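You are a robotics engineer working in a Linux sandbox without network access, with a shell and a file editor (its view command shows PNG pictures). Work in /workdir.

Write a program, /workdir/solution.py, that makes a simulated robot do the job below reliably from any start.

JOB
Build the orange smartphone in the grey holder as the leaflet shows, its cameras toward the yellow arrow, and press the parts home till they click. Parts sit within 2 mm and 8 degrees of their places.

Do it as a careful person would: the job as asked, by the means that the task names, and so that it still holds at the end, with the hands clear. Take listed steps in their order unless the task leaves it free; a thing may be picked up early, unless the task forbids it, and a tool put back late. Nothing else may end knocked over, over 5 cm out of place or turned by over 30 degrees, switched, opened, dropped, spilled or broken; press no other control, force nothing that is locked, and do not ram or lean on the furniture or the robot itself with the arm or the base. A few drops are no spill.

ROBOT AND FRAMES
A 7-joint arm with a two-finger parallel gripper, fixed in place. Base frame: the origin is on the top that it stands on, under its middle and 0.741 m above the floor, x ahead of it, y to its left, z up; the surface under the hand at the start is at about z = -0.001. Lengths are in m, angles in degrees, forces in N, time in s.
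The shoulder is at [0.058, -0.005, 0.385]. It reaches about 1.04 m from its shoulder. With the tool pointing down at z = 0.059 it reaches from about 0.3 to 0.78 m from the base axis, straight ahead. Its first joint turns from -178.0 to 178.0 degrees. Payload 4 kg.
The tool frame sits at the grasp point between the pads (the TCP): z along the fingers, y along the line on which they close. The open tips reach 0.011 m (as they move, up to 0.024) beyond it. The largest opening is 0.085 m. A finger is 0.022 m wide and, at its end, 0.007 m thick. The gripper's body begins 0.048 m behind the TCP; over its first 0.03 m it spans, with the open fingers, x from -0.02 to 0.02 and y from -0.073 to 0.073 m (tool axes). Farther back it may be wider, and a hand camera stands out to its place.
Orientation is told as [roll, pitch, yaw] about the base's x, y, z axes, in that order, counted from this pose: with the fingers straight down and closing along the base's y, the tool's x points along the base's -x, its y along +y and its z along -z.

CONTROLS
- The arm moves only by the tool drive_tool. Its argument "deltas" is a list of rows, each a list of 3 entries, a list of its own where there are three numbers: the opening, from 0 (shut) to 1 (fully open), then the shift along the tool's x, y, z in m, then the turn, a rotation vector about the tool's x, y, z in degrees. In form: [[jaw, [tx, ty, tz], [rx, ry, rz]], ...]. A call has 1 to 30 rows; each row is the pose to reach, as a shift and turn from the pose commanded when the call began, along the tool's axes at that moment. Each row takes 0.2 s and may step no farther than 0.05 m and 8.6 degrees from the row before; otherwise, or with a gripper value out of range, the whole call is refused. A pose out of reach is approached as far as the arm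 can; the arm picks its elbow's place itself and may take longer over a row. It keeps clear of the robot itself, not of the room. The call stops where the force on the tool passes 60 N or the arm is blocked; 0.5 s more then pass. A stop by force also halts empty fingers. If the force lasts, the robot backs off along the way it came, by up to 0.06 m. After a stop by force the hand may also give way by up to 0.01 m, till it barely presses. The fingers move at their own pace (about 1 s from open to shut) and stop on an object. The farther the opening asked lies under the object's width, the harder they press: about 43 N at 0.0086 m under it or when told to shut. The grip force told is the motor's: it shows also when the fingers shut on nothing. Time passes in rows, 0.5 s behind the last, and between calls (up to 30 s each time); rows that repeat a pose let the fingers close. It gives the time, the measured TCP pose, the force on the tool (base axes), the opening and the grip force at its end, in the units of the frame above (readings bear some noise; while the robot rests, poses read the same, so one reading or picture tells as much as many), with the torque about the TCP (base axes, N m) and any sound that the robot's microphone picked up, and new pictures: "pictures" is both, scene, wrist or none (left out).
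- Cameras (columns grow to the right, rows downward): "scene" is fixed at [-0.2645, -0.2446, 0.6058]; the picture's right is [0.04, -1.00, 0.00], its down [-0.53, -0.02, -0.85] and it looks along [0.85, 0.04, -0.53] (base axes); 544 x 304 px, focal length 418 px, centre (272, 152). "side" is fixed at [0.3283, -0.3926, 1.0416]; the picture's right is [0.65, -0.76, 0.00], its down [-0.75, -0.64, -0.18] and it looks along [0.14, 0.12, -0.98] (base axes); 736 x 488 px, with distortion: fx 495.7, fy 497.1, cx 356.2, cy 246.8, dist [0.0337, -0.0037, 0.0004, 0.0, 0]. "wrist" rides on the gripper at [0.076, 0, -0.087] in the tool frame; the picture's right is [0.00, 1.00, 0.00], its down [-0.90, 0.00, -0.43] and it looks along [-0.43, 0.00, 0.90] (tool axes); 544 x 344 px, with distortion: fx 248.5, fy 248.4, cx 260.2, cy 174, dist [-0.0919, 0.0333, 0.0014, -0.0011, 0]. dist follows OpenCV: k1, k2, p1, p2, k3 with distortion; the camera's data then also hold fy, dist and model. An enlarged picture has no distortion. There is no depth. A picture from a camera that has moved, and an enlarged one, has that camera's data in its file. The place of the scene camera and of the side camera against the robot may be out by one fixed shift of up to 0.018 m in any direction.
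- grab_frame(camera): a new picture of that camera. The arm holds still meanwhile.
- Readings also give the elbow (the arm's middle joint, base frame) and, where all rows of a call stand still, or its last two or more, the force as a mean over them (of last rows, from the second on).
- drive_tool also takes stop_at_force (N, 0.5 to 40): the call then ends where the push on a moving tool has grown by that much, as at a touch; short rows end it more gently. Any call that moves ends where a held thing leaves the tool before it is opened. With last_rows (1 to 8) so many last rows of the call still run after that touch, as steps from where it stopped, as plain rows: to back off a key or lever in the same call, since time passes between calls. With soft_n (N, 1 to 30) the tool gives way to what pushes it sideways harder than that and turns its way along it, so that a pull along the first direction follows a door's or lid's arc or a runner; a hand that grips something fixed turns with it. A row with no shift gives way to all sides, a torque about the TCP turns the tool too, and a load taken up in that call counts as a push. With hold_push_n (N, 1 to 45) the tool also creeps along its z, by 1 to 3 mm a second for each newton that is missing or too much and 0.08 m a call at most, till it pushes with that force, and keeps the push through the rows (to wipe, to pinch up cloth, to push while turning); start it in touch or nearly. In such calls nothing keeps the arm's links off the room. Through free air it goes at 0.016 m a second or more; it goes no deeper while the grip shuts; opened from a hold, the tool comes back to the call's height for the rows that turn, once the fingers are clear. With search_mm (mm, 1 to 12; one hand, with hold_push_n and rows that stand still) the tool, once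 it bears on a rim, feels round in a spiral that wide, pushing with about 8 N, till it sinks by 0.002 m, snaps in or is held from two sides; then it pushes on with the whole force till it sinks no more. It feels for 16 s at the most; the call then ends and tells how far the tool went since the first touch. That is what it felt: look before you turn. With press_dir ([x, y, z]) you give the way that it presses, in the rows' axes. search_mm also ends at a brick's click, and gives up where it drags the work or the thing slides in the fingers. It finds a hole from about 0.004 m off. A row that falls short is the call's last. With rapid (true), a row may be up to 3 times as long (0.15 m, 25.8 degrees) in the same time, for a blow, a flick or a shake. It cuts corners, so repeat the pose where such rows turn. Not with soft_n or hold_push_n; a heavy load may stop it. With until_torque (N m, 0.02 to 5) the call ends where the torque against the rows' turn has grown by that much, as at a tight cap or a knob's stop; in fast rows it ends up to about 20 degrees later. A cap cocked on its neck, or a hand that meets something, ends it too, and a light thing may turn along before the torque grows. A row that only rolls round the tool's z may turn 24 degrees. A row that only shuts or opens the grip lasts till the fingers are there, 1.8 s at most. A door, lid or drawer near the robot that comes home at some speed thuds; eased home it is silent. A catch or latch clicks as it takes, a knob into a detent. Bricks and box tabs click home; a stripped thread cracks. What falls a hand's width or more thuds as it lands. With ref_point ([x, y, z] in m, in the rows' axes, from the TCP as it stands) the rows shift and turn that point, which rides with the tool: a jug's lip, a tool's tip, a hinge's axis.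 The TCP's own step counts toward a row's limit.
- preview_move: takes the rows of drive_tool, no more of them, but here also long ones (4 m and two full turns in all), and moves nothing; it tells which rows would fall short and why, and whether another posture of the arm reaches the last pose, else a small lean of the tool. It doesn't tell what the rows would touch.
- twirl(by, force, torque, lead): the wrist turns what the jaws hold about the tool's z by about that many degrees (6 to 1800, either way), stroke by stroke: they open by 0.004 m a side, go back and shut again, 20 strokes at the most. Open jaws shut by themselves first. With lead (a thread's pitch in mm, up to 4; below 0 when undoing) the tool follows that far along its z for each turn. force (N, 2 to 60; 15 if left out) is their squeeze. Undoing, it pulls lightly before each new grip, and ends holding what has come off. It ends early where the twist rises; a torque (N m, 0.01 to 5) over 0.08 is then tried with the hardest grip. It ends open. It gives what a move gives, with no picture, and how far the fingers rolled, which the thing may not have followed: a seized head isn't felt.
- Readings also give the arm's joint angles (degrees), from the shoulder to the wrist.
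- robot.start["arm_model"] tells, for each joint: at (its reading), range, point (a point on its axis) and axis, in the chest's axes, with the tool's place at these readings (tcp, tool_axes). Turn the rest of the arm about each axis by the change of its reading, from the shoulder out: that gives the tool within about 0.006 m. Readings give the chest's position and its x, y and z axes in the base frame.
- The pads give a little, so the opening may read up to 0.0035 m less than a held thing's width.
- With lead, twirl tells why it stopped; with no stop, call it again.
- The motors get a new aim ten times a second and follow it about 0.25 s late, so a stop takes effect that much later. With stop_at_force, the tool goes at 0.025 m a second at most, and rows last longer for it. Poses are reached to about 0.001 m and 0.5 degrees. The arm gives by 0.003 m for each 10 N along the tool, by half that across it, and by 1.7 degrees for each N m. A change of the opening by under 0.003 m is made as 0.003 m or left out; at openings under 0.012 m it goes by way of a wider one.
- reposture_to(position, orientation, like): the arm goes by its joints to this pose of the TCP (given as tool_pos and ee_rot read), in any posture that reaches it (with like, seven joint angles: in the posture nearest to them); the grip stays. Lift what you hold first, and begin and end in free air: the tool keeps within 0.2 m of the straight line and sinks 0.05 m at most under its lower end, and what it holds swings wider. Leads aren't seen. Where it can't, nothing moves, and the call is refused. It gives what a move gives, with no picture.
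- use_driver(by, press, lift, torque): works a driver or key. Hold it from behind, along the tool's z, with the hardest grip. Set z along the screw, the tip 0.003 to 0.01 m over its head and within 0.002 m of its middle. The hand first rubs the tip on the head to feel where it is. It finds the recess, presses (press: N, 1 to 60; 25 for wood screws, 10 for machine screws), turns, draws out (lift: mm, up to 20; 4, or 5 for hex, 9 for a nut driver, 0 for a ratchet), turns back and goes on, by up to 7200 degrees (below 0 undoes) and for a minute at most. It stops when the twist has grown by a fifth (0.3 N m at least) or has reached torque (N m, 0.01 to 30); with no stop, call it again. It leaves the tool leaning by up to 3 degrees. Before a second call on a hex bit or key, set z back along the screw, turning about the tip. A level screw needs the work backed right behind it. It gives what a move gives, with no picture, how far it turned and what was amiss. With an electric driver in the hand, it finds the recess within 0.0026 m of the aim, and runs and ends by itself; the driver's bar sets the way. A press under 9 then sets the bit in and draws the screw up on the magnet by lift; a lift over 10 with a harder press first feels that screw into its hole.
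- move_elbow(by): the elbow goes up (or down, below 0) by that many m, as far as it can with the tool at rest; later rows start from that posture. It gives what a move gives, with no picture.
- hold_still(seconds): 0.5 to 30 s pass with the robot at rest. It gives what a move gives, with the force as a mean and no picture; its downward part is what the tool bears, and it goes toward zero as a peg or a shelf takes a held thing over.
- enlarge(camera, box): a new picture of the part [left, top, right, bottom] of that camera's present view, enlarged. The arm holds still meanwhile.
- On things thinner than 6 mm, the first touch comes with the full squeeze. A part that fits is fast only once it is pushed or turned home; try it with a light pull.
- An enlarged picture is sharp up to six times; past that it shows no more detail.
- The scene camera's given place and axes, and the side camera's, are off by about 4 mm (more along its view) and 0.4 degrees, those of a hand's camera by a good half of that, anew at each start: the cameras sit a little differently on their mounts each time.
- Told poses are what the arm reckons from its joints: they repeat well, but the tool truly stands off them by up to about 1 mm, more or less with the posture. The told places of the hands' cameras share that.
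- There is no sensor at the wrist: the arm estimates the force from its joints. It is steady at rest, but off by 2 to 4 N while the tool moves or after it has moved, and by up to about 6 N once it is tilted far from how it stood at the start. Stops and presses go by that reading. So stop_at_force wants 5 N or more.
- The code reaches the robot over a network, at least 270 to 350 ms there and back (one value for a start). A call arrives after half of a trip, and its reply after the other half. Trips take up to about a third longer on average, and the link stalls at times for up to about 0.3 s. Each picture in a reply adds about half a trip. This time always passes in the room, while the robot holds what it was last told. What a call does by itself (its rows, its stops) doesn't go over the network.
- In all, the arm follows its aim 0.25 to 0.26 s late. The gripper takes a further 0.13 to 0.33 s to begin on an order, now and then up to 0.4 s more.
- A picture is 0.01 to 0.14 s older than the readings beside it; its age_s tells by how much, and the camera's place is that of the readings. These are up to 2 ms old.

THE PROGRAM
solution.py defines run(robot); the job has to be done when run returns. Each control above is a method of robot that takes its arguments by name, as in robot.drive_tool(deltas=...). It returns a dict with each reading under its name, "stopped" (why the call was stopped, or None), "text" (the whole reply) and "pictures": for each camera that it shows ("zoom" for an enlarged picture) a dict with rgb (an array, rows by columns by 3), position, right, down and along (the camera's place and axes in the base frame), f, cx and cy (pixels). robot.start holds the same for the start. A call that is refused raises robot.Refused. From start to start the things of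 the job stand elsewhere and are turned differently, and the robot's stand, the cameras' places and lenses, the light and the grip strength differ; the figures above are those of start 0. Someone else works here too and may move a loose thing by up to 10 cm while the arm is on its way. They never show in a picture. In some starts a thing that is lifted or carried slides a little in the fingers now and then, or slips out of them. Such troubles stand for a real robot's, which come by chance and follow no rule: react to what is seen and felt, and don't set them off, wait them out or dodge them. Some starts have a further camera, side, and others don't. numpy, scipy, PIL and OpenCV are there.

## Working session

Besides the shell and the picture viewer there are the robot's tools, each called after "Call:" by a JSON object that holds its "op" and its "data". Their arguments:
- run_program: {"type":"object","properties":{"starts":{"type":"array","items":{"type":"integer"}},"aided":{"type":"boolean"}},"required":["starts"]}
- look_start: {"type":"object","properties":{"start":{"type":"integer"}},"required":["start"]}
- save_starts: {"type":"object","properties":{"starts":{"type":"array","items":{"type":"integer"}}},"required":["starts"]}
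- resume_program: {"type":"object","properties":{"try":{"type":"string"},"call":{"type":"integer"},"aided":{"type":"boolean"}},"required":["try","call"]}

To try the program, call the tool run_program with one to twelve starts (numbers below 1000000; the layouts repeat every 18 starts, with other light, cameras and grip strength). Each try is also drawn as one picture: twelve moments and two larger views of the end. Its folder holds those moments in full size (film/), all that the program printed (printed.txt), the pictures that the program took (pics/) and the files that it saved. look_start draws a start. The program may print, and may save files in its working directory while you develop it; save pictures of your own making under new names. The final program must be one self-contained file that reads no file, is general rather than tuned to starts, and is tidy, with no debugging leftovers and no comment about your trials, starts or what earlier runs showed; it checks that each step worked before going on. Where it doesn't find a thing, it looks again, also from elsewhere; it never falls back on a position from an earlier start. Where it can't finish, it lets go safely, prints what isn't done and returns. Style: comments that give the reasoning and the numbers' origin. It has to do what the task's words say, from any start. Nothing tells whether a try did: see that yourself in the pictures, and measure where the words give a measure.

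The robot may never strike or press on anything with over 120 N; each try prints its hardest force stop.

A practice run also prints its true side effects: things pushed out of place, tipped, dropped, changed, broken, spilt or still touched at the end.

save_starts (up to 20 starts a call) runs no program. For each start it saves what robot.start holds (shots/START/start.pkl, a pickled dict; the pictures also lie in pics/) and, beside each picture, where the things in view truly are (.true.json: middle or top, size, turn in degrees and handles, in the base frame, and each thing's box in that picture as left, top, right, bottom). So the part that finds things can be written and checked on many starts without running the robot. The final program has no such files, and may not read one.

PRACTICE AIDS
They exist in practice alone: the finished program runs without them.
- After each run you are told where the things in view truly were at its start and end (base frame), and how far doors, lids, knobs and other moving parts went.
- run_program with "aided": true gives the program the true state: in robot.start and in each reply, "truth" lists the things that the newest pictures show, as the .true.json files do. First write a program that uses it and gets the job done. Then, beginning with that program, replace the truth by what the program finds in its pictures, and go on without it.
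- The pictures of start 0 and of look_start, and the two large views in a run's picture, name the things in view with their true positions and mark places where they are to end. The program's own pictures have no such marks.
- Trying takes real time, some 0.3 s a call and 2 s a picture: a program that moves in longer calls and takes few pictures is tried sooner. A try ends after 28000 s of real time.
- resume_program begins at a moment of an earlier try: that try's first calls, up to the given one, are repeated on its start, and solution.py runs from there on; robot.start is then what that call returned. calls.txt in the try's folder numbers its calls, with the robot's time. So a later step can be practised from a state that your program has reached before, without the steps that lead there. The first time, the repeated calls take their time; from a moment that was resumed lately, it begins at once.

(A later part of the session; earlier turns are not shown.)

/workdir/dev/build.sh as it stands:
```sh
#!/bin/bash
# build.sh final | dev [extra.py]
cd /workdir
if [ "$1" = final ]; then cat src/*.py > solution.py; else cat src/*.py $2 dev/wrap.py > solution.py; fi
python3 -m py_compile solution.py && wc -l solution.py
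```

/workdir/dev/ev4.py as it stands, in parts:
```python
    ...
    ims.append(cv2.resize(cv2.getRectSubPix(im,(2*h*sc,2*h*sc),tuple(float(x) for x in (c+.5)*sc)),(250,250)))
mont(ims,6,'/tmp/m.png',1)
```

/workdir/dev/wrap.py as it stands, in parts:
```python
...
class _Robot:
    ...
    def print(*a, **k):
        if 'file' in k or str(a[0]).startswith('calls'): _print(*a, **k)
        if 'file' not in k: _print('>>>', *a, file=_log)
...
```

```bash
cd /workdir && echo '{"tries":16,"real":2900,"calls":1600}' > dev/cfg.json && rm -f STOP && dev/build.sh final && grep -n "open(\|import \|pickle\|truth" solution.py; cat src/6_job.py | tail -c +29001
```

```text
1853 solution.py
5:import contextlib
6:import copy
7:import functools
8:import itertools
9:from dataclasses import dataclass
11:import cv2
12:import numpy as np
13:from scipy.ndimage import binary_fill_holes
14:from scipy.spatial.transform import Rotation
rs = aim() @ inv(hold.T), carry(hold.T, part.corners())
            arm.jog(goal, corners, (0.13, 0.13, 0.35), lift=4.5)
            arm.settle(goal, corners, (0.3, 0.3, 0.35), lift=4.5)
        if step.sink:
            arm.touch(step.sink)
        self.let_go()

    def look_down_on(self, thing, T):
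        """A picture from almost straight above; the larger the thing, the farther up and aside the fingers go."""
        arm, size = self.arm, thing.size.max()
        arm.jaw = 0
        over = level(*T[:2, 3], self.bench.table + CARRY + 0.55 * max(size - 25, 0), yaw_of(arm.T)) @ DOWN
        if tilt_of(arm.T) > 15 or abs(arm.twist(over)) > 165 or apart(arm.T, over) > 150:
            over = arm.upright(*over[:3, 3], np.clip(arm.twist(arm.T), -120, 120))
        self.travel(arm.within_reach(over @ level(-45)))
        return arm.look(carry(T, thing.corners(max(20 - size / 8, 5))))

    def inspect(self, step):
        """Measures a part near its seat; returns how far off its middle and its worst corner are, and how far it is turned."""
        part, seat = step.part, raised(self.seat(step), max(step.proud, 0.5))
        self.at[part] = seat
        for again in (False, True):
            view = self.bench.examine(part) if again else self.look_down_on(part, seat)
            sightings = spot(view, part, seat, 10, 25, AFAR if part is SENSOR else FLAT)  # its bevel may or may not show
            if sightings and sightings[0].score > (SURE if again else LIKELY):
                break
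        else:
            self.bench.fallen.add(part)
            raise Trouble(f"the {part.name} does not lie flat at its seat")
        self.bench.note(part, part, view.slide(flattened(sightings[0].T), seat[2, 3]))
        if part is not COVER:
            self.locate(step.base, view)
        miss = inv(self.seat(step)) @ self.at[part]
        corner = abs(carry(miss, part.corners()) - part.corners())[:, :2].max()
        return norm(miss[:2, 3]), corner, abs(yaw_of(miss)) * bool(part.folds)

    def put_finger_on(self, part, T, turns=90, along=7.0, across=0.0):
        """Touches a part that lies at about T; returns how much higher it truly lies.

        To keep clear of other things, the pads may stand so far off its middle, `along` and `across` their width.
        """
        arm, top = self.arm, FLOOR if part is FRAME else part.height
        stances = [(shift, 0) for shift in np.linspace(-along, along, 2 * int(along / 3) + 1)] + [(0, 20), (0, 40)]
        grips = [Grip(0, level(yaw=yaw) @ level(y=y), *stance, top, top)
                 for yaw in range(0, 360, turns) for y in {0, across, -across} for stance in stances]
        hand = T @ min(grips, key=lambda g: (
            999 * (not self.reaches(T @ g.T)) + 5 * max(self.bench.overlap(carry(T, g.points), part) + 1.9, 0) + g.lean
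            + abs(g.shift) / 20 + norm(g.origin[:2, 3]) / 10 + abs(arm.twist(T @ g.T) - arm.twist(arm.T)) / 200)).T
        return self.feel(hand, 3)

    def nudge(self, step, wiggle):
        """Drags a part to its seat under a fingertip."""
        arm, T, seat = self.arm, self.at[step.part], self.seat(step)
        # The cover is too long to turn with a finger on its middle; it is taken by the end that is farther off.
        ends = [level(y=y * (step.part is COVER)) for y in (-45, 45)]
        misses = [apart(T @ end, seat @ end) for end in ends]
        self.put_finger_on(step.part, T @ ends[np.argmax(misses)] if max(misses) > 1.5 * apart(T, seat) else T)
        start = raised(arm.T, -BEAR)
        end = raised(seat, T[2, 3] - seat[2, 3]) @ inv(T) @ start
        circle = [level(0.9 * np.cos(t), 0.9 * np.sin(t)) @ end for t in np.repeat(np.linspace(0, 2 * np.pi, 7), 2)]
        arm.drive([start, start] + line(start, end, 0.7, 2)[:22] + [end], rest=1)
        if wiggle:
            arm.drive(circle + [end])
        arm.rise(12)

    def press(self, step, clicks):
        """Presses a part with the shut fingers; returns whether it is home. `clicks` were heard before its own."""
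        arm, part, seat = self.arm, step.part, self.seat(step)
        proud = self.put_finger_on(part, raised(seat, 1.4)) + 1.4
        start, sent, clicked = arm.T, np.zeros(3), False
        if part is FRAME and abs(proud) < 1:
            self.at[FRAME][2, 3] = seat[2, 3] + proud
        # A catch needs up to 45 N, and clicks half way in, so one more step follows. A loose part is only made sure of.
        with contextlib.suppress(Trouble):  # the robot's force limit may end the press early
            while not clicked and arm.force[2] < (52 if step.proud else 12) and sent[2] > -38:
                clicked = arm.clicks > clicks
                # The joints give so that the tips drift sideways as they press; each step takes that back.
                move = np.append(start[:2, 3] - arm.T[:2, 3] + arm.force[:2] / 8, -3 if arm.force[2] < 40 else -2)
                arm.drive([pose(move) @ arm.T], rest=1)
                sent += move
        relieved = pose(-sent) @ arm.T
        arm.drive(line(arm.T, relieved, 8) + [raised(relieved, 8)])
        return arm.clicks > clicks or proud < 0.6

    def may_drag(self, step, way):
        """Whether a part may be dragged that far to its seat, or had better be lifted."""
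        if step.part in (MAIN_BOARD, BATTERY):  # as it slid off a loose neighbour's edge, it would flip that over
            rim = carry(self.at[step.part], step.part.faces[0].outline(2)[:, :3])
            others = set(self.at) - {other.part for other in self.built if other not in self.clicked and other.part in POCKETS}
            return self.bench.vacant(rim, -0.6, *others).all() or self.plan(step) is None
        return step.part is not GLASS or way < 2.5  # the glass's edge would catch on its seat's

    def seat_part(self, step):
        """Gets a part that lies at its seat home."""
        arm, clicks, play, misses = self.arm, self.arm.clicks, 1.0 * (step.part is FRAME), []
        while True:
            middle, corner, askew = self.inspect(step)
            lined_up = middle < 0.8 + play and corner < 1.0 + play and askew < 5  # a catch would also take it 9 degrees askew
            if (lined_up or arm.clicks > clicks) and self.press(step, clicks):
                break
            stuck = len(misses) > 3 or len(misses) > 1 and middle > max(1.5, 0.8 * misses[-2])
            if stuck or not self.may_drag(step, middle):
                self.bench.fallen.add(step.part)
                raise Trouble(f"the {step.part.name} does not go home as it lies")
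            self.nudge(step, wiggle=bool(misses) or middle < 0.8)
            misses.append(middle)
        self.built.append(step)
        if arm.clicks > clicks:
            self.clicked.append(step)
            self.at[step.part] = self.seat(step)

    def loose(self):
        """The steps whose parts lie open in their pockets, without a catch."""
        return [step for step in STEPS[:0:-1] if step in self.built and step not in self.clicked
                and step.part in POCKETS and not self.bench.covered(step.part)]

    def audit(self):
        """Parts without a catch may have been jolted out of their pockets; any that look so are seated again."""
        def score(step, view):
            seat = self.seat(step)
            return max([s.score for s in spot(view, step.part, seat, 3, 6, FLAT) if apart(s.T, seat) < 1.2], default=0)

        # A part that leans on its pocket's wall may look right from above, so before the cover goes on all are felt.
        doubtful = self.loose() * all(step in self.built for step in STEPS if COVER not in (step.part, step.base))
        for _ in range(4 * bool(self.loose())):  # seating one may jolt another
            for step in doubtful:
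                self.built.remove(step)
                self.seat_part(step)
            view = self.look_down_on(FRAME, self.at[FRAME])
            self.locate(FRAME, view)
            # In the wide picture an empty pocket may pass for a steel part.
            doubtful = [step for step in self.loose() if score(step, view) < CERTAIN
                        and score(step, self.arm.look(carry(self.seat(step), step.part.corners(16)))) < LIKELY]
            if not doubtful:
                return

    def lies_at_seat(self, step):
        miss = inv(self.seat(step)) @ self.at[step.part]
        return norm(miss[:2, 3]) < 9 and abs(yaw_of(miss)) < 25 and step.part not in self.bench.fallen

    def fit_part(self, step):
        if step.part not in self.at:
            self.bench.search(step.part)
        if not self.lies_at_seat(step):
            again = self.on_holder(step.part)
            self.pick(step)
            if not self.hold.direct:
                self.lay_aside()
                if again:  # a loose part may have been in its way
                    self.audit()
                return
            self.place(step)
        self.seat_part(step)
        self.audit()

    def recover(self):
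        """Gets the hand empty and clear after a step that went wrong."""
        arm, hold = self.arm, self.hold
        if hold and hold.part in self.at:
            self.hold = None
            arm.grip(hold.grip.width + 2 * PLAY)
        elif hold and not arm.holds():
            self.hold = None
            self.bench.lose(hold.part, arm.T @ hold.T)
        arm.move(arm.within_reach(self.above(arm.T)))
        if self.hold:
            self.lay_aside()

    def attempt(self, action, *arguments):
        """Returns whether an action went through; if not, the hand is left clear for the next one."""
        try:
            if self.hold:
                self.recover()
            action(*arguments)
            return True
        except Trouble as trouble:
            print(trouble)
        with contextlib.suppress(Trouble):
            self.recover()
        return False

    def build(self):
        if not any(self.attempt(self.prepare) for _ in range(3)):
            raise Trouble("the work could not be made out")
        tries = dict.fromkeys(STEPS, 0)
        while len(self.built) < len(STEPS):
            step = next(step for step in STEPS if step not in self.built)
            tries[step] += 1
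            if tries[step] > 30:  # each go at turning a part over may take three
                raise Trouble(f"the {step.part.name} does not go in")
            self.attempt(self.fit_part, step)

    def withdraw(self):
        """Sets down whatever is still in the hand, and takes the hand away."""
        arm = self.arm
        if self.hold:
            arm.touch(arm.T[2, 3] - self.bench.table)
            self.let_go()
        arm.move(arm.within_reach(raised(arm.T, max(200 - arm.T[2, 3], 0))))


def run(robot):
    job = Job(robot)
    for stage in (job.build, job.withdraw):
        try:
            stage()
        except Trouble as trouble:
            print(f"Stopping: {trouble}.")
    missing = [step.part.name for step in STEPS if step not in job.built]
    print(f"Not fitted: {', '.join(missing)}." if missing else "The phone is built.")
```

Call:
{"op": "run_program", "data": {"starts": [200,201,202,203,204,205,206,207,208,209,210,211]}}

```text
start 200: the program ran to its end; ended at 3173 s after 1361 calls; force stops 0; side effects: none; picture: runs/097_start200/film.png
truly, at the start (base frame, m): small phone frame middle [0.473, 0.1, 0.01], turned 3.0 degrees; phone earpiece middle [0.434, 0.278, 0.01], turned 3.0 degrees; headphone jack middle [0.344, 0.273, 0.01], turned 3.0 degrees; sim reader middle [0.397, 0.151, 0.009], turned 3.0 degrees; memory card reader middle [0.351, 0.148, 0.009], turned 3.0 degrees; vibration motor middle [0.399, 0.096, 0.01], turned 3.0 degrees; phone loudspeaker middle [0.706, 0.151, 0.01], turned -16.0 degrees; rear camera middle [0.48, 0.28, 0.01], turned 3.0 degrees; front camera middle [0.388, 0.275, 0.01], turned 3.0 degrees; small main board middle [0.465, 0.219, 0.009], turned 3.0 degrees; large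 shield middle [0.395, 0.216, 0.009], turned 3.0 degrees; small shield middle [0.345, 0.213, 0.009], turned 3.0 degrees; charging port board middle [0.364, 0.044, 0.01], turned 3.0 degrees; small phone battery middle [0.692, 0.077, 0.01], turned -16.0 degrees; wide board bracket middle [0.686, 0.257, 0.006], turned 145.0 degrees; narrow antenna bracket middle [0.768, 0.289, 0.007], turned -16.0 degrees
truly, at the end (base frame, m): small phone frame middle [0.606, 0.191, 0.023], turned -11.0 degrees; phone earpiece middle [0.614, 0.243, 0.025], turned -11.0 degrees; headphone jack middle [0.637, 0.235, 0.025], turned 169.0 degrees; sim reader middle [0.628, 0.192, 0.025], turned -11.0 degrees; memory card reader middle [0.624, 0.171, 0.025], turned -11.0 degrees; vibration motor middle [0.621, 0.155, 0.025], turned -8.0 degrees; phone loudspeaker middle [0.612, 0.139, 0.025], turned -11.0 degrees; rear camera middle [0.598, 0.244, 0.026], turned -11.0 degrees; front camera middle [0.628, 0.24, 0.025], turned -12.0 degrees; small main board middle [0.612, 0.221, 0.025], turned -10.0 degrees; large shield middle [0.602, 0.223, 0.027], turned -11.0 degrees; small shield middle [0.623, 0.219, 0.027], turned -11.0 degrees; charging port board middle [0.587, 0.143, 0.025], turned -11.0 degrees; small phone battery middle [0.598, 0.181, 0.026], turned -11.0 degrees; wide board bracket middle [0.612, 0.221, 0.027], turned 169.0 degrees; narrow antenna bracket middle [0.597, 0.142, 0.027], turned -10.0 degrees
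the headphone jack is not where it was
there is no way to take the headphone jack
there is no way to take the headphone jack
there is no way to take the headphone jack
there is no way to take the headphone jack
there is no way to take the headphone jack
the fingers missed the headphone jack
the headphone jack is not where it was
the arm stopped in row 8: the held thing left the tool; the commanded pose is now the measured one
the fingers missed the battery
The phone is built.

start 201: the program ran to its end; ended at 1594 s after 844 calls; force stops 0; side effects: none; picture: runs/097_start201/film.png
truly, at the start (base frame, m): small phone frame middle [0.315, 0.206, 0.007], turned -117.0 degrees; phone earpiece middle [0.489, 0.153, 0.007], turned -117.0 degrees; headphone jack middle [0.529, 0.233, 0.007], turned -117.0 degrees; sim reader middle [0.397, 0.248, 0.007], turned -117.0 degrees; memory card reader middle [0.418, 0.289, 0.007], turned -117.0 degrees; vibration motor middle [0.348, 0.272, 0.007], turned -117.0 degrees; phone loudspeaker middle [0.309, -0.073, 0.007], turned -123.0 degrees; rear camera middle [0.469, 0.111, 0.008], turned -117.0 degrees; front camera middle [0.51, 0.194, 0.007], turned -117.0 degrees; small main board middle [0.423, 0.154, 0.006], turned -117.0 degrees; large shield middle [0.454, 0.217, 0.006], turned -117.0 degrees; small shield middle [0.477, 0.262, 0.006], turned -117.0 degrees; charging port board middle [0.32, 0.329, 0.007], turned -117.0 degrees; small phone battery middle [0.242, -0.038, 0.007], turned -123.0 degrees; wide board bracket middle [0.491, -0.055, -0.004], turned -138.0 degrees; narrow antenna bracket middle [0.422, -0.174, 0.004], turned -123.0 degrees
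truly, at the end (base frame, m): small phone frame middle [0.39, 0.014, 0.02], turned -124.0 degrees; phone earpiece middle [0.435, -0.013, 0.022], turned -124.0 degrees; headphone jack middle [0.42, -0.032, 0.023], turned -124.0 degrees; sim reader middle [0.383, -0.006, 0.022], turned -124.0 degrees; memory card reader middle [0.365, 0.006, 0.022], turned -124.0 degrees; vibration motor middle [0.352, 0.015, 0.022], turned -123.0 degrees; phone loudspeaker middle [0.34, 0.03, 0.023], turned -124.0 degrees; rear camera middle [0.443, 0.001, 0.023], turned -124.0 degrees; front camera middle [0.428, -0.025, 0.023], turned -123.0 degrees; small main board middle [0.417, -0.003, 0.022], turned -124.0 degrees; large shield middle [0.423, 0.006, 0.024], turned -124.0 degrees; small shield middle [0.41, -0.012, 0.024], turned -123.0 degrees; charging port board middle [0.355, 0.051, 0.023], turned -123.0 degrees; small phone battery middle [0.385, 0.026, 0.023], turned -124.0 degrees; wide board bracket middle [0.417, -0.003, 0.024], turned -124.0 degrees; narrow antenna bracket middle [0.349, 0.042, 0.024], turned -123.0 degrees
The phone is built.

start 202: the program ran to its end; ended at 1866 s after 902 calls; force stops 0; side effects: none; picture: runs/097_start202/film.png
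truly, at the start (base frame, m): small phone frame middle [0.439, 0.212, 0.006], turned 27.0 degrees; phone earpiece middle [0.33, 0.358, 0.006], turned 27.0 degrees; headphone jack middle [0.25, 0.317, 0.006], turned 27.0 degrees; sim reader middle [0.348, 0.227, 0.006], turned 27.0 degrees; memory card reader middle [0.307, 0.206, 0.006], turned 27.0 degrees; vibration motor middle [0.373, 0.178, 0.006], turned 27.0 degrees; phone loudspeaker middle [0.647, 0.315, 0.006], turned 5.0 degrees; rear camera middle [0.371, 0.379, 0.006], turned 27.0 degrees; front camera middle [0.289, 0.337, 0.006], turned 27.0 degrees; small main board middle [0.382, 0.318, 0.005], turned 27.0 degrees; large shield middle [0.32, 0.286, 0.005], turned 27.0 degrees; small shield middle [0.276, 0.263, 0.005], turned 27.0 degrees; charging port board middle [0.362, 0.116, 0.006], turned 27.0 degrees; small phone battery middle [0.66, 0.241, 0.006], turned 5.0 degrees; wide board bracket middle [0.561, 0.261, 0.001], turned 154.0 degrees; narrow antenna bracket middle [0.656, 0.467, 0.003], turned 5.0 degrees
truly, at the end (base frame, m): small phone frame middle [0.528, 0.354, 0.019], turned 7.0 degrees; phone earpiece middle [0.519, 0.406, 0.021], turned 7.0 degrees; headphone jack middle [0.544, 0.406, 0.021], turned 8.0 degrees; sim reader middle [0.548, 0.362, 0.021], turned 8.0 degrees; memory card reader middle [0.55, 0.34, 0.021], turned 7.0 degrees; phone loudspeaker middle [0.548, 0.306, 0.021], turned 7.0 degrees; rear camera middle [0.504, 0.402, 0.022], turned 8.0 degrees; small main board middle [0.524, 0.385, 0.021], turned 7.0 degrees; large shield middle [0.513, 0.384, 0.023], turned 6.0 degrees; small shield middle [0.535, 0.386, 0.023], turned 8.0 degrees; charging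 port board middle [0.523, 0.303, 0.022], turned 7.0 degrees; small phone battery middle [0.523, 0.343, 0.022], turned 7.0 degrees; wide board bracket middle [0.524, 0.385, 0.023], turned -173.0 degrees; narrow antenna bracket middle [0.534, 0.305, 0.023], turned 7.0 degrees; orange phone cover middle [0.528, 0.354, 0.023], turned 7.0 degrees; camera glass middle [0.503, 0.402, 0.028], turned 7.0 degrees
The phone is built.

start 203: the program ran to its end; ended at 1706 s after 859 calls; force stops 0; side effects: none; picture: runs/097_start203/film.png
truly, at the start (base frame, m): small phone frame middle [0.406, 0.135, 0.01], turned -123.0 degrees; phone earpiece middle [0.573, 0.062, 0.009], turned -123.0 degrees; headphone jack middle [0.623, 0.137, 0.01], turned -123.0 degrees; sim reader middle [0.493, 0.167, 0.009], turned -123.0 degrees; memory card reader middle [0.518, 0.205, 0.009], turned -123.0 degrees; vibration motor middle [0.447, 0.197, 0.009], turned -123.0 degrees; phone loudspeaker middle [0.267, -0.075, 0.01], turned -137.0 degrees; rear camera middle [0.548, 0.023, 0.01], turned -123.0 degrees; front camera middle [0.598, 0.1, 0.01], turned -123.0 degrees; small main board middle [0.508, 0.071, 0.009], turned -123.0 degrees; large shield middle [0.546, 0.13, 0.009], turned -123.0 degrees; small shield middle [0.573, 0.172, 0.009], turned -123.0 degrees; charging port board middle [0.425, 0.256, 0.01], turned -123.0 degrees; small phone battery middle [0.211, -0.025, 0.01], turned -137.0 degrees; wide board bracket middle [0.229, 0.088, -0.001], turned -169.0 degrees; narrow antenna bracket middle [0.354, -0.2, 0.007], turned -137.0 degrees
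truly, at the end (base frame, m): small phone frame middle [0.368, -0.024, 0.023], turned -133.0 degrees; phone earpiece middle [0.408, -0.058, 0.025], turned -133.0 degrees; headphone jack middle [0.389, -0.074, 0.025], turned -134.0 degrees; sim reader middle [0.358, -0.043, 0.025], turned -133.0 degrees; memory card reader middle [0.342, -0.028, 0.025], turned -133.0 degrees; vibration motor middle [0.33, -0.018, 0.025], turned -132.0 degrees; phone loudspeaker middle [0.321, 0.0, 0.025], turned -133.0 degrees; rear camera middle [0.417, -0.045, 0.026], turned -133.0 degrees; front camera middle [0.398, -0.069, 0.025], turned -133.0 degrees; small main board middle [0.391, -0.045, 0.025], turned -134.0 degrees; large shield middle [0.398, -0.038, 0.027], turned -133.0 degrees; small shield middle [0.383, -0.053, 0.027], turned -133.0 degrees; charging port board middle [0.338, 0.018, 0.025], turned -133.0 degrees; small phone battery middle [0.364, -0.012, 0.026], turned -133.0 degrees; wide board bracket middle [0.391, -0.045, 0.027], turned -133.0 degrees; narrow antenna bracket middle [0.331, 0.01, 0.027], turned -133.0 degrees
The phone is built.

start 204: the program ran to its end; ended at 1787 s after 906 calls; force stops 1, the hardest at 60 N; side effects: none; picture: runs/097_start204/film.png
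truly, at the start (base frame, m): small phone frame middle [0.39, 0.209, 0.007], turned -122.0 degrees; phone earpiece middle [0.558, 0.138, 0.007], turned -122.0 degrees; headphone jack middle [0.606, 0.214, 0.007], turned -122.0 degrees; sim reader middle [0.476, 0.242, 0.007], turned -122.0 degrees; memory card reader middle [0.501, 0.281, 0.007], turned -122.0 degrees; vibration motor middle [0.43, 0.271, 0.007], turned -122.0 degrees; phone loudspeaker middle [0.302, -0.062, 0.007], turned -124.0 degrees; rear camera middle [0.533, 0.099, 0.008], turned -122.0 degrees; front camera middle [0.583, 0.177, 0.007], turned -122.0 degrees; small main board middle [0.492, 0.146, 0.007], turned -122.0 degrees; large shield middle [0.53, 0.205, 0.007], turned -122.0 degrees; small shield middle [0.557, 0.248, 0.007], turned -122.0 degrees; charging port board middle [0.408, 0.33, 0.007], turned -122.0 degrees; small phone battery middle [0.236, -0.026, 0.008], turned -124.0 degrees; wide board bracket middle [0.403, -0.065, 0.002], turned 4.0 degrees; narrow antenna bracket middle [0.414, -0.164, 0.004], turned -124.0 degrees
truly, at the end (base frame, m): small phone frame middle [0.383, 0.036, 0.02], turned -124.0 degrees; phone earpiece middle [0.428, 0.008, 0.022], turned -124.0 degrees; headphone jack middle [0.412, -0.011, 0.023], turned -124.0 degrees; sim reader middle [0.376, 0.015, 0.022], turned -124.0 degrees; memory card reader middle [0.358, 0.028, 0.022], turned -124.0 degrees; vibration motor middle [0.345, 0.037, 0.022], turned -124.0 degrees; phone loudspeaker middle [0.333, 0.052, 0.023], turned -125.0 degrees; rear camera middle [0.435, 0.022, 0.023], turned -125.0 degrees; front camera middle [0.42, -0.004, 0.023], turned -125.0 degrees; small main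 board middle [0.409, 0.018, 0.022], turned -125.0 degrees; large shield middle [0.415, 0.026, 0.024], turned -122.0 degrees; small shield middle [0.403, 0.009, 0.024], turned -124.0 degrees; charging port board middle [0.347, 0.072, 0.023], turned -123.0 degrees; small phone battery middle [0.378, 0.047, 0.023], turned -124.0 degrees; wide board bracket middle [0.409, 0.018, 0.025], turned 55.0 degrees; narrow antenna bracket middle [0.342, 0.063, 0.024], turned -125.0 degrees
the arm stopped in row 6: the force on the tool passed its limit at 60 N (the readings are from after the stop); the commanded pose is now the measured one
the charging port board does not go home as it lies
The phone is built.

start 205: the program ran to its end; ended at 1643 s after 844 calls; force stops 0; side effects: none; picture: runs/097_start205/film.png
truly, at the start (base frame, m): small phone frame middle [0.394, -0.125, 0.006], turned -54.0 degrees; phone earpiece middle [0.522, 0.006, 0.006], turned -54.0 degrees; headphone jack middle [0.468, 0.078, 0.006], turned -54.0 degrees; sim reader middle [0.395, -0.033, 0.006], turned -54.0 degrees; memory card reader middle [0.368, 0.004, 0.006], turned -54.0 degrees; vibration motor middle [0.351, -0.066, 0.006], turned -54.0 degrees; phone loudspeaker middle [0.596, -0.332, 0.006], turned -55.0 degrees; rear camera middle [0.549, -0.031, 0.007], turned -54.0 degrees; front camera middle [0.494, 0.043, 0.006], turned -54.0 degrees; small main board middle [0.49, -0.052, 0.005], turned -54.0 degrees; large shield middle [0.448, 0.004, 0.005], turned -54.0 degrees; small shield middle [0.419, 0.044, 0.005], turned -54.0 degrees; charging port board middle [0.288, -0.065, 0.006], turned -54.0 degrees; small phone battery middle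 [0.539, -0.38, 0.006], turned -55.0 degrees; wide board bracket middle [0.453, -0.272, -0.005], turned -25.0 degrees; narrow antenna bracket middle [0.732, -0.263, 0.003], turned -55.0 degrees
truly, at the end (base frame, m): small phone frame middle [0.591, -0.189, 0.019], turned -44.0 degrees; headphone jack middle [0.642, -0.168, 0.022], turned -45.0 degrees; sim reader middle [0.61, -0.199, 0.021], turned -43.0 degrees; memory card reader middle [0.595, -0.215, 0.021], turned -46.0 degrees; vibration motor middle [0.584, -0.226, 0.021], turned -44.0 degrees; phone loudspeaker middle [0.567, -0.235, 0.022], turned -45.0 degrees; rear camera middle [0.614, -0.14, 0.022], turned -45.0 degrees; front camera middle [0.637, -0.159, 0.022], turned -43.0 degrees; small main board middle [0.613, -0.166, 0.021], turned -45.0 degrees; large shield middle [0.606, -0.159, 0.023], turned -44.0 degrees; small shield middle [0.621, -0.174, 0.023], turned -44.0 degrees; charging port board middle [0.549, -0.217, 0.022], turned -44.0 degrees; small phone battery middle [0.579, -0.192, 0.022], turned -44.0 degrees; wide board bracket middle [0.613, -0.166, 0.023], turned -45.0 degrees; narrow antenna bracket middle [0.556, -0.224, 0.023], turned -43.0 degrees; orange phone cover middle [0.591, -0.189, 0.023], turned -45.0 degrees
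The phone is built.

start 206: the program ran to its end; ended at 2051 s after 1021 calls; force stops 0; side effects: none; picture: runs/097_start206/film.png
truly, at the start (base frame, m): small phone frame middle [0.406, 0.128, 0.013], turned -6.0 degrees; phone earpiece middle [0.397, 0.31, 0.013], turned -6.0 degrees; headphone jack middle [0.307, 0.32, 0.013], turned -6.0 degrees; sim reader middle [0.339, 0.191, 0.012], turned -6.0 degrees; memory card reader middle [0.293, 0.196, 0.012], turned -6.0 degrees; vibration motor middle [0.333, 0.136, 0.013], turned -6.0 degrees; phone loudspeaker middle [0.71, 0.199, 0.013], turned 12.0 degrees; rear camera middle [0.442, 0.305, 0.013], turned -6.0 degrees; front camera middle [0.351, 0.315, 0.013], turned -6.0 degrees; small main board middle [0.418, 0.247, 0.012], turned -6.0 degrees; large shield middle [0.348, 0.255, 0.012], turned -6.0 degrees; small shield middle [0.298, 0.261, 0.012], turned -6.0 degrees; charging port board middle [0.289, 0.091, 0.013], turned -6.0 degrees; small phone battery middle [0.732, 0.127, 0.013], turned 12.0 degrees; wide board bracket middle [0.506, 0.365, 0.002], turned -110.0 degrees; narrow antenna bracket middle [0.701, 0.351, 0.01], turned 12.0 degrees
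truly, at the end (base frame, m): small phone frame middle [0.576, 0.285, 0.026], turned 3.0 degrees; phone earpiece middle [0.571, 0.338, 0.028], turned 3.0 degrees; headphone jack middle [0.595, 0.337, 0.028], turned 3.0 degrees; sim reader middle [0.596, 0.293, 0.028], turned 3.0 degrees; memory card reader middle [0.597, 0.271, 0.028], turned 3.0 degrees; vibration motor middle [0.598, 0.254, 0.028], turned 5.0 degrees; phone loudspeaker middle [0.593, 0.236, 0.028], turned 3.0 degrees; rear camera middle [0.555, 0.336, 0.029], turned 3.0 degrees; front camera middle [0.585, 0.339, 0.028], turned 3.0 degrees; small main board middle [0.574, 0.317, 0.028], turned 3.0 degrees; large shield middle [0.564, 0.316, 0.03], turned 3.0 degrees; small shield middle [0.585, 0.318, 0.03], turned 3.0 degrees; charging port board middle [0.568, 0.235, 0.028], turned 2.0 degrees; small phone battery middle [0.57, 0.275, 0.029], turned 2.0 degrees; wide board bracket middle [0.574, 0.317, 0.03], turned -177.0 degrees; narrow antenna bracket middle [0.578, 0.236, 0.03], turned 3.0 degrees
the fingers missed the fingerprint sensor
the fingers missed the fingerprint sensor
the fingers missed the fingerprint sensor
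the fingers missed the fingerprint sensor
the fingers missed the fingerprint sensor
the fingers missed the fingerprint sensor
the fingers missed the fingerprint sensor
the fingers missed the fingerprint sensor
the fingers missed the fingerprint sensor
the fingers missed the fingerprint sensor
the fingers missed the fingerprint sensor
The phone is built.

start 207: the program ran to its end; ended at 1717 s after 883 calls; force stops 1, the hardest at 60 N; side effects: none; picture: runs/097_start207/film.png
truly, at the start (base frame, m): small phone frame middle [0.449, 0.057, 0.008], turned -137.0 degrees; phone earpiece middle [0.595, -0.053, 0.007], turned -137.0 degrees; headphone jack middle [0.66, 0.009, 0.008], turned -137.0 degrees; sim reader middle [0.541, 0.068, 0.007], turned -137.0 degrees; memory card reader middle [0.574, 0.1, 0.007], turned -137.0 degrees; vibration motor middle [0.503, 0.108, 0.007], turned -137.0 degrees; phone loudspeaker middle [0.254, -0.109, 0.008], turned -128.0 degrees; rear camera middle [0.561, -0.084, 0.008], turned -137.0 degrees; front camera middle [0.628, -0.021, 0.008], turned -137.0 degrees; small main board middle [0.533, -0.028, 0.007], turned -137.0 degrees; large shield middle [0.584, 0.02, 0.007], turned -137.0 degrees; small shield middle [0.62, 0.054, 0.007], turned -137.0 degrees; charging port board middle [0.496, 0.171, 0.008], turned -137.0 degrees; small phone battery middle [0.19, -0.069, 0.008], turned -128.0 degrees; wide board bracket middle [0.462, -0.058, 0.004], turned 90.0 degrees; narrow antenna bracket middle [0.359, -0.219, 0.005], turned -128.0 degrees
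truly, at the end (base frame, m): small phone frame middle [0.385, -0.068, 0.021], turned -136.0 degrees; phone earpiece middle [0.423, -0.105, 0.023], turned -136.0 degrees; headphone jack middle [0.404, -0.12, 0.023], turned -136.0 degrees; sim reader middle [0.374, -0.087, 0.023], turned -136.0 degrees; memory card reader middle [0.359, -0.071, 0.023], turned -136.0 degrees; vibration motor middle [0.348, -0.059, 0.023], turned -125.0 degrees; phone loudspeaker middle [0.34, -0.042, 0.023], turned -136.0 degrees; rear camera middle [0.433, -0.093, 0.024], turned -139.0 degrees; front camera middle [0.413, -0.115, 0.023], turned -136.0 degrees; small main board middle [0.407, -0.091, 0.022], turned -136.0 degrees; large shield middle [0.414, -0.084, 0.025], turned -136.0 degrees; small shield middle [0.399, -0.098, 0.025], turned -136.0 degrees; charging port board middle [0.358, -0.025, 0.023], turned -137.0 degrees; small phone battery middle [0.383, -0.056, 0.023], turned -137.0 degrees; wide board bracket middle [0.407, -0.091, 0.025], turned 43.0 degrees; narrow antenna bracket middle [0.351, -0.032, 0.025], turned -136.0 degrees
the arm stopped in row 9: the force on the tool passed its limit at 60 N (the readings are from after the stop); the commanded pose is now the measured one
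The phone is built.

start 208: the program ran to its end; ended at 10058 s after 3237 calls; force stops 0; side effects: none; picture: runs/097_start208/film.png
truly, at the start (base frame, m): small phone frame middle [0.422, 0.079, 0.004], turned -144.0 degrees; phone earpiece middle [0.552, -0.049, 0.004], turned -144.0 degrees; headphone jack middle [0.625, 0.004, 0.004], turned -144.0 degrees; sim reader middle [0.514, 0.078, 0.004], turned -144.0 degrees; memory card reader middle [0.551, 0.105, 0.004], turned -144.0 degrees; vibration motor middle [0.482, 0.123, 0.004], turned -144.0 degrees; phone loudspeaker middle [0.256, -0.144, 0.004], turned -138.0 degrees; rear camera middle [0.515, -0.076, 0.005], turned -144.0 degrees; small main board middle [0.494, -0.017, 0.004], turned -144.0 degrees; large shield middle [0.551, 0.025, 0.004], turned -144.0 degrees; small shield middle [0.591, 0.054, 0.004], turned -144.0 degrees; charging port board middle [0.483, 0.186, 0.004], turned -144.0 degrees; small phone battery middle [0.201, -0.093, 0.005], turned -138.0 degrees; wide board bracket middle [0.334, -0.276, 0.003], turned -129.0 degrees; narrow antenna bracket middle [0.34, -0.27, 0.001], turned -138.0 degrees; orange phone cover middle [0.164, -0.327, -0.005], turned -57.0 degrees
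truly, at the end (base frame, m): small phone frame middle [0.377, -0.085, 0.017], turned -136.0 degrees; phone earpiece middle [0.415, -0.122, 0.019], turned -136.0 degrees; headphone jack middle [0.396, -0.136, 0.02], turned -136.0 degrees; sim reader middle [0.366, -0.104, 0.019], turned -136.0 degrees; memory card reader middle [0.35, -0.086, 0.02], turned -140.0 degrees; vibration motor middle [0.34, -0.076, 0.019], turned -139.0 degrees; phone loudspeaker middle [0.332, -0.059, 0.02], turned -136.0 degrees; rear camera middle [0.426, -0.109, 0.02], turned -140.0 degrees; front camera middle [0.405, -0.132, 0.02], turned -135.0 degrees; small main board middle [0.399, -0.108, 0.019], turned -136.0 degrees; large shield middle [0.407, -0.1, 0.021], turned -137.0 degrees; small shield middle [0.391, -0.115, 0.021], turned -135.0 degrees; charging port board middle [0.35, -0.042, 0.02], turned -136.0 degrees; small phone battery middle [0.375, -0.073, 0.02], turned -136.0 degrees; wide board bracket middle [0.407, -0.265, 0.006], turned -17.0 degrees; narrow antenna bracket middle [0.386, -0.258, 0.008], turned -14.0 degrees
the fingers missed the small shield
the small shield is not where it was
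the fingers missed the wide bracket
the arm stopped in row 1: the held thing left the tool; the commanded pose is now the measured one
the fingers missed the wide bracket
the fingers missed the wide bracket
the arm stopped in row 1: the held thing left the tool; the commanded pose is now the measured one
the fingers missed the wide bracket
the fingers missed the wide bracket
the fingers missed the wide bracket
the wide bracket is not where it was
the fingers missed the wide bracket
there is nothing under the fingers
the wide bracket is not where it was
the wide bracket is not where it was
the wide bracket is not where it was
the wide bracket is not where it was
the fingers missed the wide bracket
the fingers missed the wide bracket
the fingers missed the wide bracket
the wide bracket is not where it was
the wide bracket is not where it was
the wide bracket is not where it was
the wide bracket is not where it was
the wide bracket is not where it was
the wide bracket is not where it was
the wide bracket is not where it was
the wide bracket is not where it was
the wide bracket is not where it was
the wide bracket is not where it was
the wide bracket is not where it was
the wide bracket is not where it was
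Stopping: the wide bracket does not go in.
Not fitted: wide bracket, narrow bracket, orange cover, fingerprint sensor, camera glass.

start 209: the program ran to its end; ended at 1622 s after 811 calls; force stops 0; side effects: none; picture: runs/097_start209/film.png
truly, at the start (base frame, m): small phone frame middle [0.187, -0.353, 0.003], turned -69.0 degrees; phone earpiece middle [0.345, -0.261, 0.003], turned -69.0 degrees; headphone jack middle [0.313, -0.177, 0.003], turned -69.0 degrees; sim reader middle [0.212, -0.264, 0.003], turned -69.0 degrees; memory card reader middle [0.196, -0.221, 0.003], turned -69.0 degrees; phone loudspeaker middle [0.217, -0.581, 0.003], turned -89.0 degrees; rear camera middle [0.361, -0.304, 0.004], turned -69.0 degrees; small main board middle [0.298, -0.308, 0.002], turned -69.0 degrees; large shield middle [0.274, -0.243, 0.003], turned -69.0 degrees; small shield middle [0.256, -0.196, 0.003], turned -69.0 degrees; charging port board middle [0.1, -0.266, 0.003], turned -69.0 degrees; small phone battery middle [0.142, -0.59, 0.003], turned -89.0 degrees; wide board bracket middle [0.34, -0.354, -0.006], turned 31.0 degrees; narrow antenna bracket middle [0.367, -0.599, 0.0], turned -89.0 degrees; orange phone cover middle [0.454, -0.796, -0.006], turned -10.0 degrees; camera glass middle [0.272, -0.577, 0.003], turned -89.0 degrees
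truly, at the end (base frame, m): small phone frame middle [0.299, -0.474, 0.016], turned -90.0 degrees; phone earpiece middle [0.352, -0.472, 0.018], turned -90.0 degrees; headphone jack middle [0.349, -0.496, 0.019], turned -91.0 degrees; sim reader middle [0.305, -0.495, 0.018], turned -90.0 degrees; memory card reader middle [0.283, -0.495, 0.018], turned -90.0 degrees; phone loudspeaker middle [0.249, -0.489, 0.019], turned -90.0 degrees; rear camera middle [0.35, -0.456, 0.019], turned -90.0 degrees; small main board middle [0.33, -0.474, 0.018], turned -90.0 degrees; large shield middle [0.33, -0.464, 0.02], turned -90.0 degrees; small shield middle [0.33, -0.485, 0.02], turned -90.0 degrees; charging port board middle [0.249, -0.464, 0.019], turned -91.0 degrees; small phone battery middle [0.288, -0.468, 0.019], turned -90.0 degrees; wide board bracket middle [0.33, -0.474, 0.02], turned 90.0 degrees; narrow antenna bracket middle [0.249, -0.474, 0.02], turned -90.0 degrees; orange phone cover middle [0.299, -0.474, 0.021], turned -90.0 degrees; camera glass middle [0.35, -0.456, 0.025], turned -90.0 degrees
The phone is built.

start 210: the program ran to its end; ended at 1742 s after 891 calls; force stops 1, the hardest at 60 N; side effects: none; picture: runs/097_start210/film.png
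truly, at the start (base frame, m): small phone frame middle [0.293, 0.1, 0.008], turned -136.0 degrees; phone earpiece middle [0.44, -0.008, 0.008], turned -136.0 degrees; headphone jack middle [0.505, 0.055, 0.009], turned -136.0 degrees; sim reader middle [0.384, 0.112, 0.008], turned -136.0 degrees; memory card reader middle [0.417, 0.145, 0.008], turned -136.0 degrees; vibration motor middle [0.346, 0.152, 0.008], turned -136.0 degrees; phone loudspeaker middle [0.213, -0.181, 0.009], turned -136.0 degrees; rear camera middle [0.408, -0.04, 0.009], turned -136.0 degrees; front camera middle [0.473, 0.024, 0.009], turned -136.0 degrees; small main board middle [0.378, 0.016, 0.008], turned -136.0 degrees; large shield middle [0.428, 0.065, 0.008], turned -136.0 degrees; small shield middle [0.464, 0.1, 0.008], turned -136.0 degrees; charging port board middle [0.338, 0.214, 0.009], turned -136.0 degrees; small phone battery middle [0.156, -0.132, 0.009], turned -136.0 degrees; wide board bracket middle [0.156, -0.385, 0.004], turned 175.0 degrees; narrow antenna bracket middle [0.302, -0.303, 0.006], turned -136.0 degrees
truly, at the end (base frame, m): small phone frame middle [0.331, -0.125, 0.021], turned -137.0 degrees; phone earpiece middle [0.369, -0.162, 0.024], turned -137.0 degrees; headphone jack middle [0.349, -0.177, 0.024], turned -137.0 degrees; sim reader middle [0.32, -0.144, 0.024], turned -137.0 degrees; memory card reader middle [0.305, -0.128, 0.024], turned -137.0 degrees; phone loudspeaker middle [0.286, -0.099, 0.024], turned -139.0 degrees; rear camera middle [0.379, -0.15, 0.025], turned -138.0 degrees; front camera middle [0.359, -0.172, 0.024], turned -137.0 degrees; small main board middle [0.353, -0.148, 0.023], turned -138.0 degrees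; large shield middle [0.361, -0.141, 0.025], turned -137.0 degrees; small shield middle [0.345, -0.156, 0.025], turned -137.0 degrees; small phone battery middle [0.329, -0.113, 0.024], turned -137.0 degrees; wide board bracket middle [0.353, -0.148, 0.026], turned 43.0 degrees; narrow antenna bracket middle [0.298, -0.089, 0.026], turned -137.0 degrees; orange phone cover middle [0.331, -0.125, 0.026], turned -137.0 degrees; camera glass middle [0.379, -0.15, 0.031], turned -137.0 degrees
The phone is built.

start 211: the program ran to its end; ended at 1444 s after 764 calls; force stops 0; side effects: none; picture: runs/097_start211/film.png
truly, at the start (base frame, m): small phone frame middle [0.378, 0.108, 0.01], turned -112.0 degrees; phone earpiece middle [0.556, 0.069, 0.01], turned -112.0 degrees; headphone jack middle [0.59, 0.152, 0.01], turned -112.0 degrees; sim reader middle [0.457, 0.156, 0.01], turned -112.0 degrees; memory card reader middle [0.474, 0.199, 0.01], turned -112.0 degrees; vibration motor middle [0.406, 0.176, 0.01], turned -112.0 degrees; phone loudspeaker middle [0.289, -0.111, 0.01], turned -125.0 degrees; rear camera middle [0.539, 0.026, 0.01], turned -112.0 degrees; front camera middle [0.573, 0.111, 0.01], turned -112.0 degrees; small main board middle [0.49, 0.065, 0.009], turned -112.0 degrees; large shield middle [0.516, 0.13, 0.009], turned -112.0 degrees; small shield middle [0.535, 0.176, 0.009], turned -112.0 degrees; charging port board middle [0.373, 0.23, 0.01], turned -112.0 degrees; small phone battery middle [0.224, -0.074, 0.01], turned -125.0 degrees; wide board bracket middle [0.301, -0.327, -0.001], turned 101.0 degrees; narrow antenna bracket middle [0.4, -0.214, 0.007], turned -125.0 degrees
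truly, at the end (base frame, m): small phone frame middle [0.374, -0.039, 0.023], turned -126.0 degrees; phone earpiece middle [0.418, -0.069, 0.025], turned -126.0 degrees; headphone jack middle [0.402, -0.087, 0.025], turned -126.0 degrees; sim reader middle [0.366, -0.06, 0.025], turned -125.0 degrees; memory card reader middle [0.348, -0.047, 0.025], turned -126.0 degrees; phone loudspeaker middle [0.324, -0.022, 0.025], turned -125.0 degrees; rear camera middle [0.425, -0.054, 0.026], turned -127.0 degrees; small main board middle [0.399, -0.058, 0.025], turned -126.0 degrees; large shield middle [0.405, -0.049, 0.027], turned -126.0 degrees; small shield middle [0.393, -0.067, 0.027], turned -125.0 degrees; small phone battery middle [0.369, -0.028, 0.026], turned -125.0 degrees; wide board bracket middle [0.399, -0.058, 0.027], turned 54.0 degrees; narrow antenna bracket middle [0.333, -0.011, 0.027], turned -126.0 degrees; orange phone cover middle [0.374, -0.039, 0.027], turned -126.0 degrees; camera glass middle [0.425, -0.055, 0.032], turned -126.0 degrees; fingerprint sensor middle [0.395, -0.055, 0.032], turned -124.0 degrees
The phone is built.
```

```bash
cd /workdir; cp solution.py dev/final_097.py; grep -n "MOTOR\b" src/2_kit.py; ls runs/097_start200 runs/097_start200/film; ls runs/097_start200/pics | tail -6
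```

```text
136:MOTOR = Model("vibration motor", 3.4, 0, [disc(STEEL, 9.9, 3.1), disc(RED, 8, 3.4)])
176:           MOTOR: (21, -32), CARD_READER: (21, -16), SIM_READER: (21, 6), SPEAKER: (15, -50),
228:    pocket(MOTOR), pocket(CARD_READER), pocket(SIM_READER),
runs/097_start200:
calls.txt
film
film.png
pics
printed.txt
solution.py

runs/097_start200/film:
00_0s.png
01_68s.png
02_155s.png
03_303s.png
04_583s.png
05_801s.png
06_1101s.png
07_1518s.png
08_2088s.png
09_2442s.png
10_2854s.png
11_3173s.png
988_zoom.json
988_zoom.png
997_zoom.json
997_zoom.png
999_zoom.json
999_zoom.png
```

View /workdir/runs/097_start206/film.png

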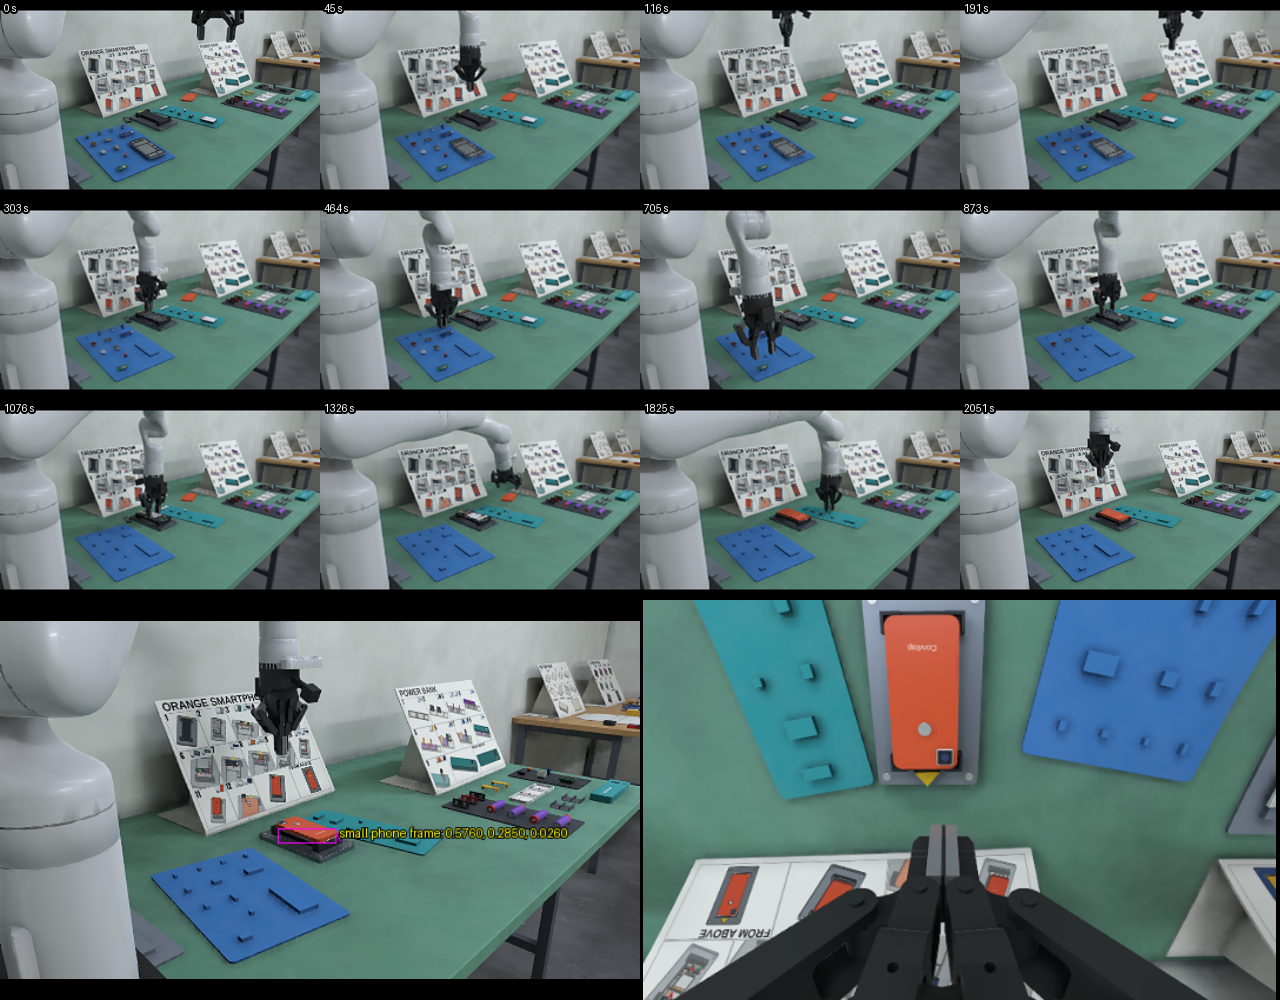

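```bash
cd /workdir && python3 - <<'E'
import cv2, numpy as np
ims=[]
for s in range(200,212):
    im=cv2.imread(f'runs/097_start{s}/film.png')[600:1000,643:1276].copy()
    cv2.putText(im,str(s),(8,390),0,1,(0,255,255),2)
    ims.append(im)
m=np.vstack([np.hstack(ims[i:i+3]) for i in range(0,12,3)])
cv2.imwrite('/tmp/m.png',m); print(m.shape)
E
for s in $(seq 200 211); do echo $s $(grep -ci click runs/097_start$s/calls.txt) $(stat -c %y runs/097_start$s/film.png | cut -c12-19) $(ls runs/097_start$s/pics/*.png | wc -l); done; tail -3 runs/097_start201/calls.txt | cut -c1-300
```

```text
(1600, 1899, 3)
200 0 00:00:00 434
201 0 00:00:00 245
202 0 00:00:00 237
203 0 00:00:00 242
204 0 00:00:00 253
205 0 00:00:00 219
206 0 00:00:00 274
207 0 00:00:00 229
208 0 00:00:00 2177
209 0 00:00:00 226
210 0 00:00:00 275
211 0 00:00:00 227
842 1589.8 s drive_tool
843 1591.5 s drive_tool
844 1593.7 s drive_tool
```

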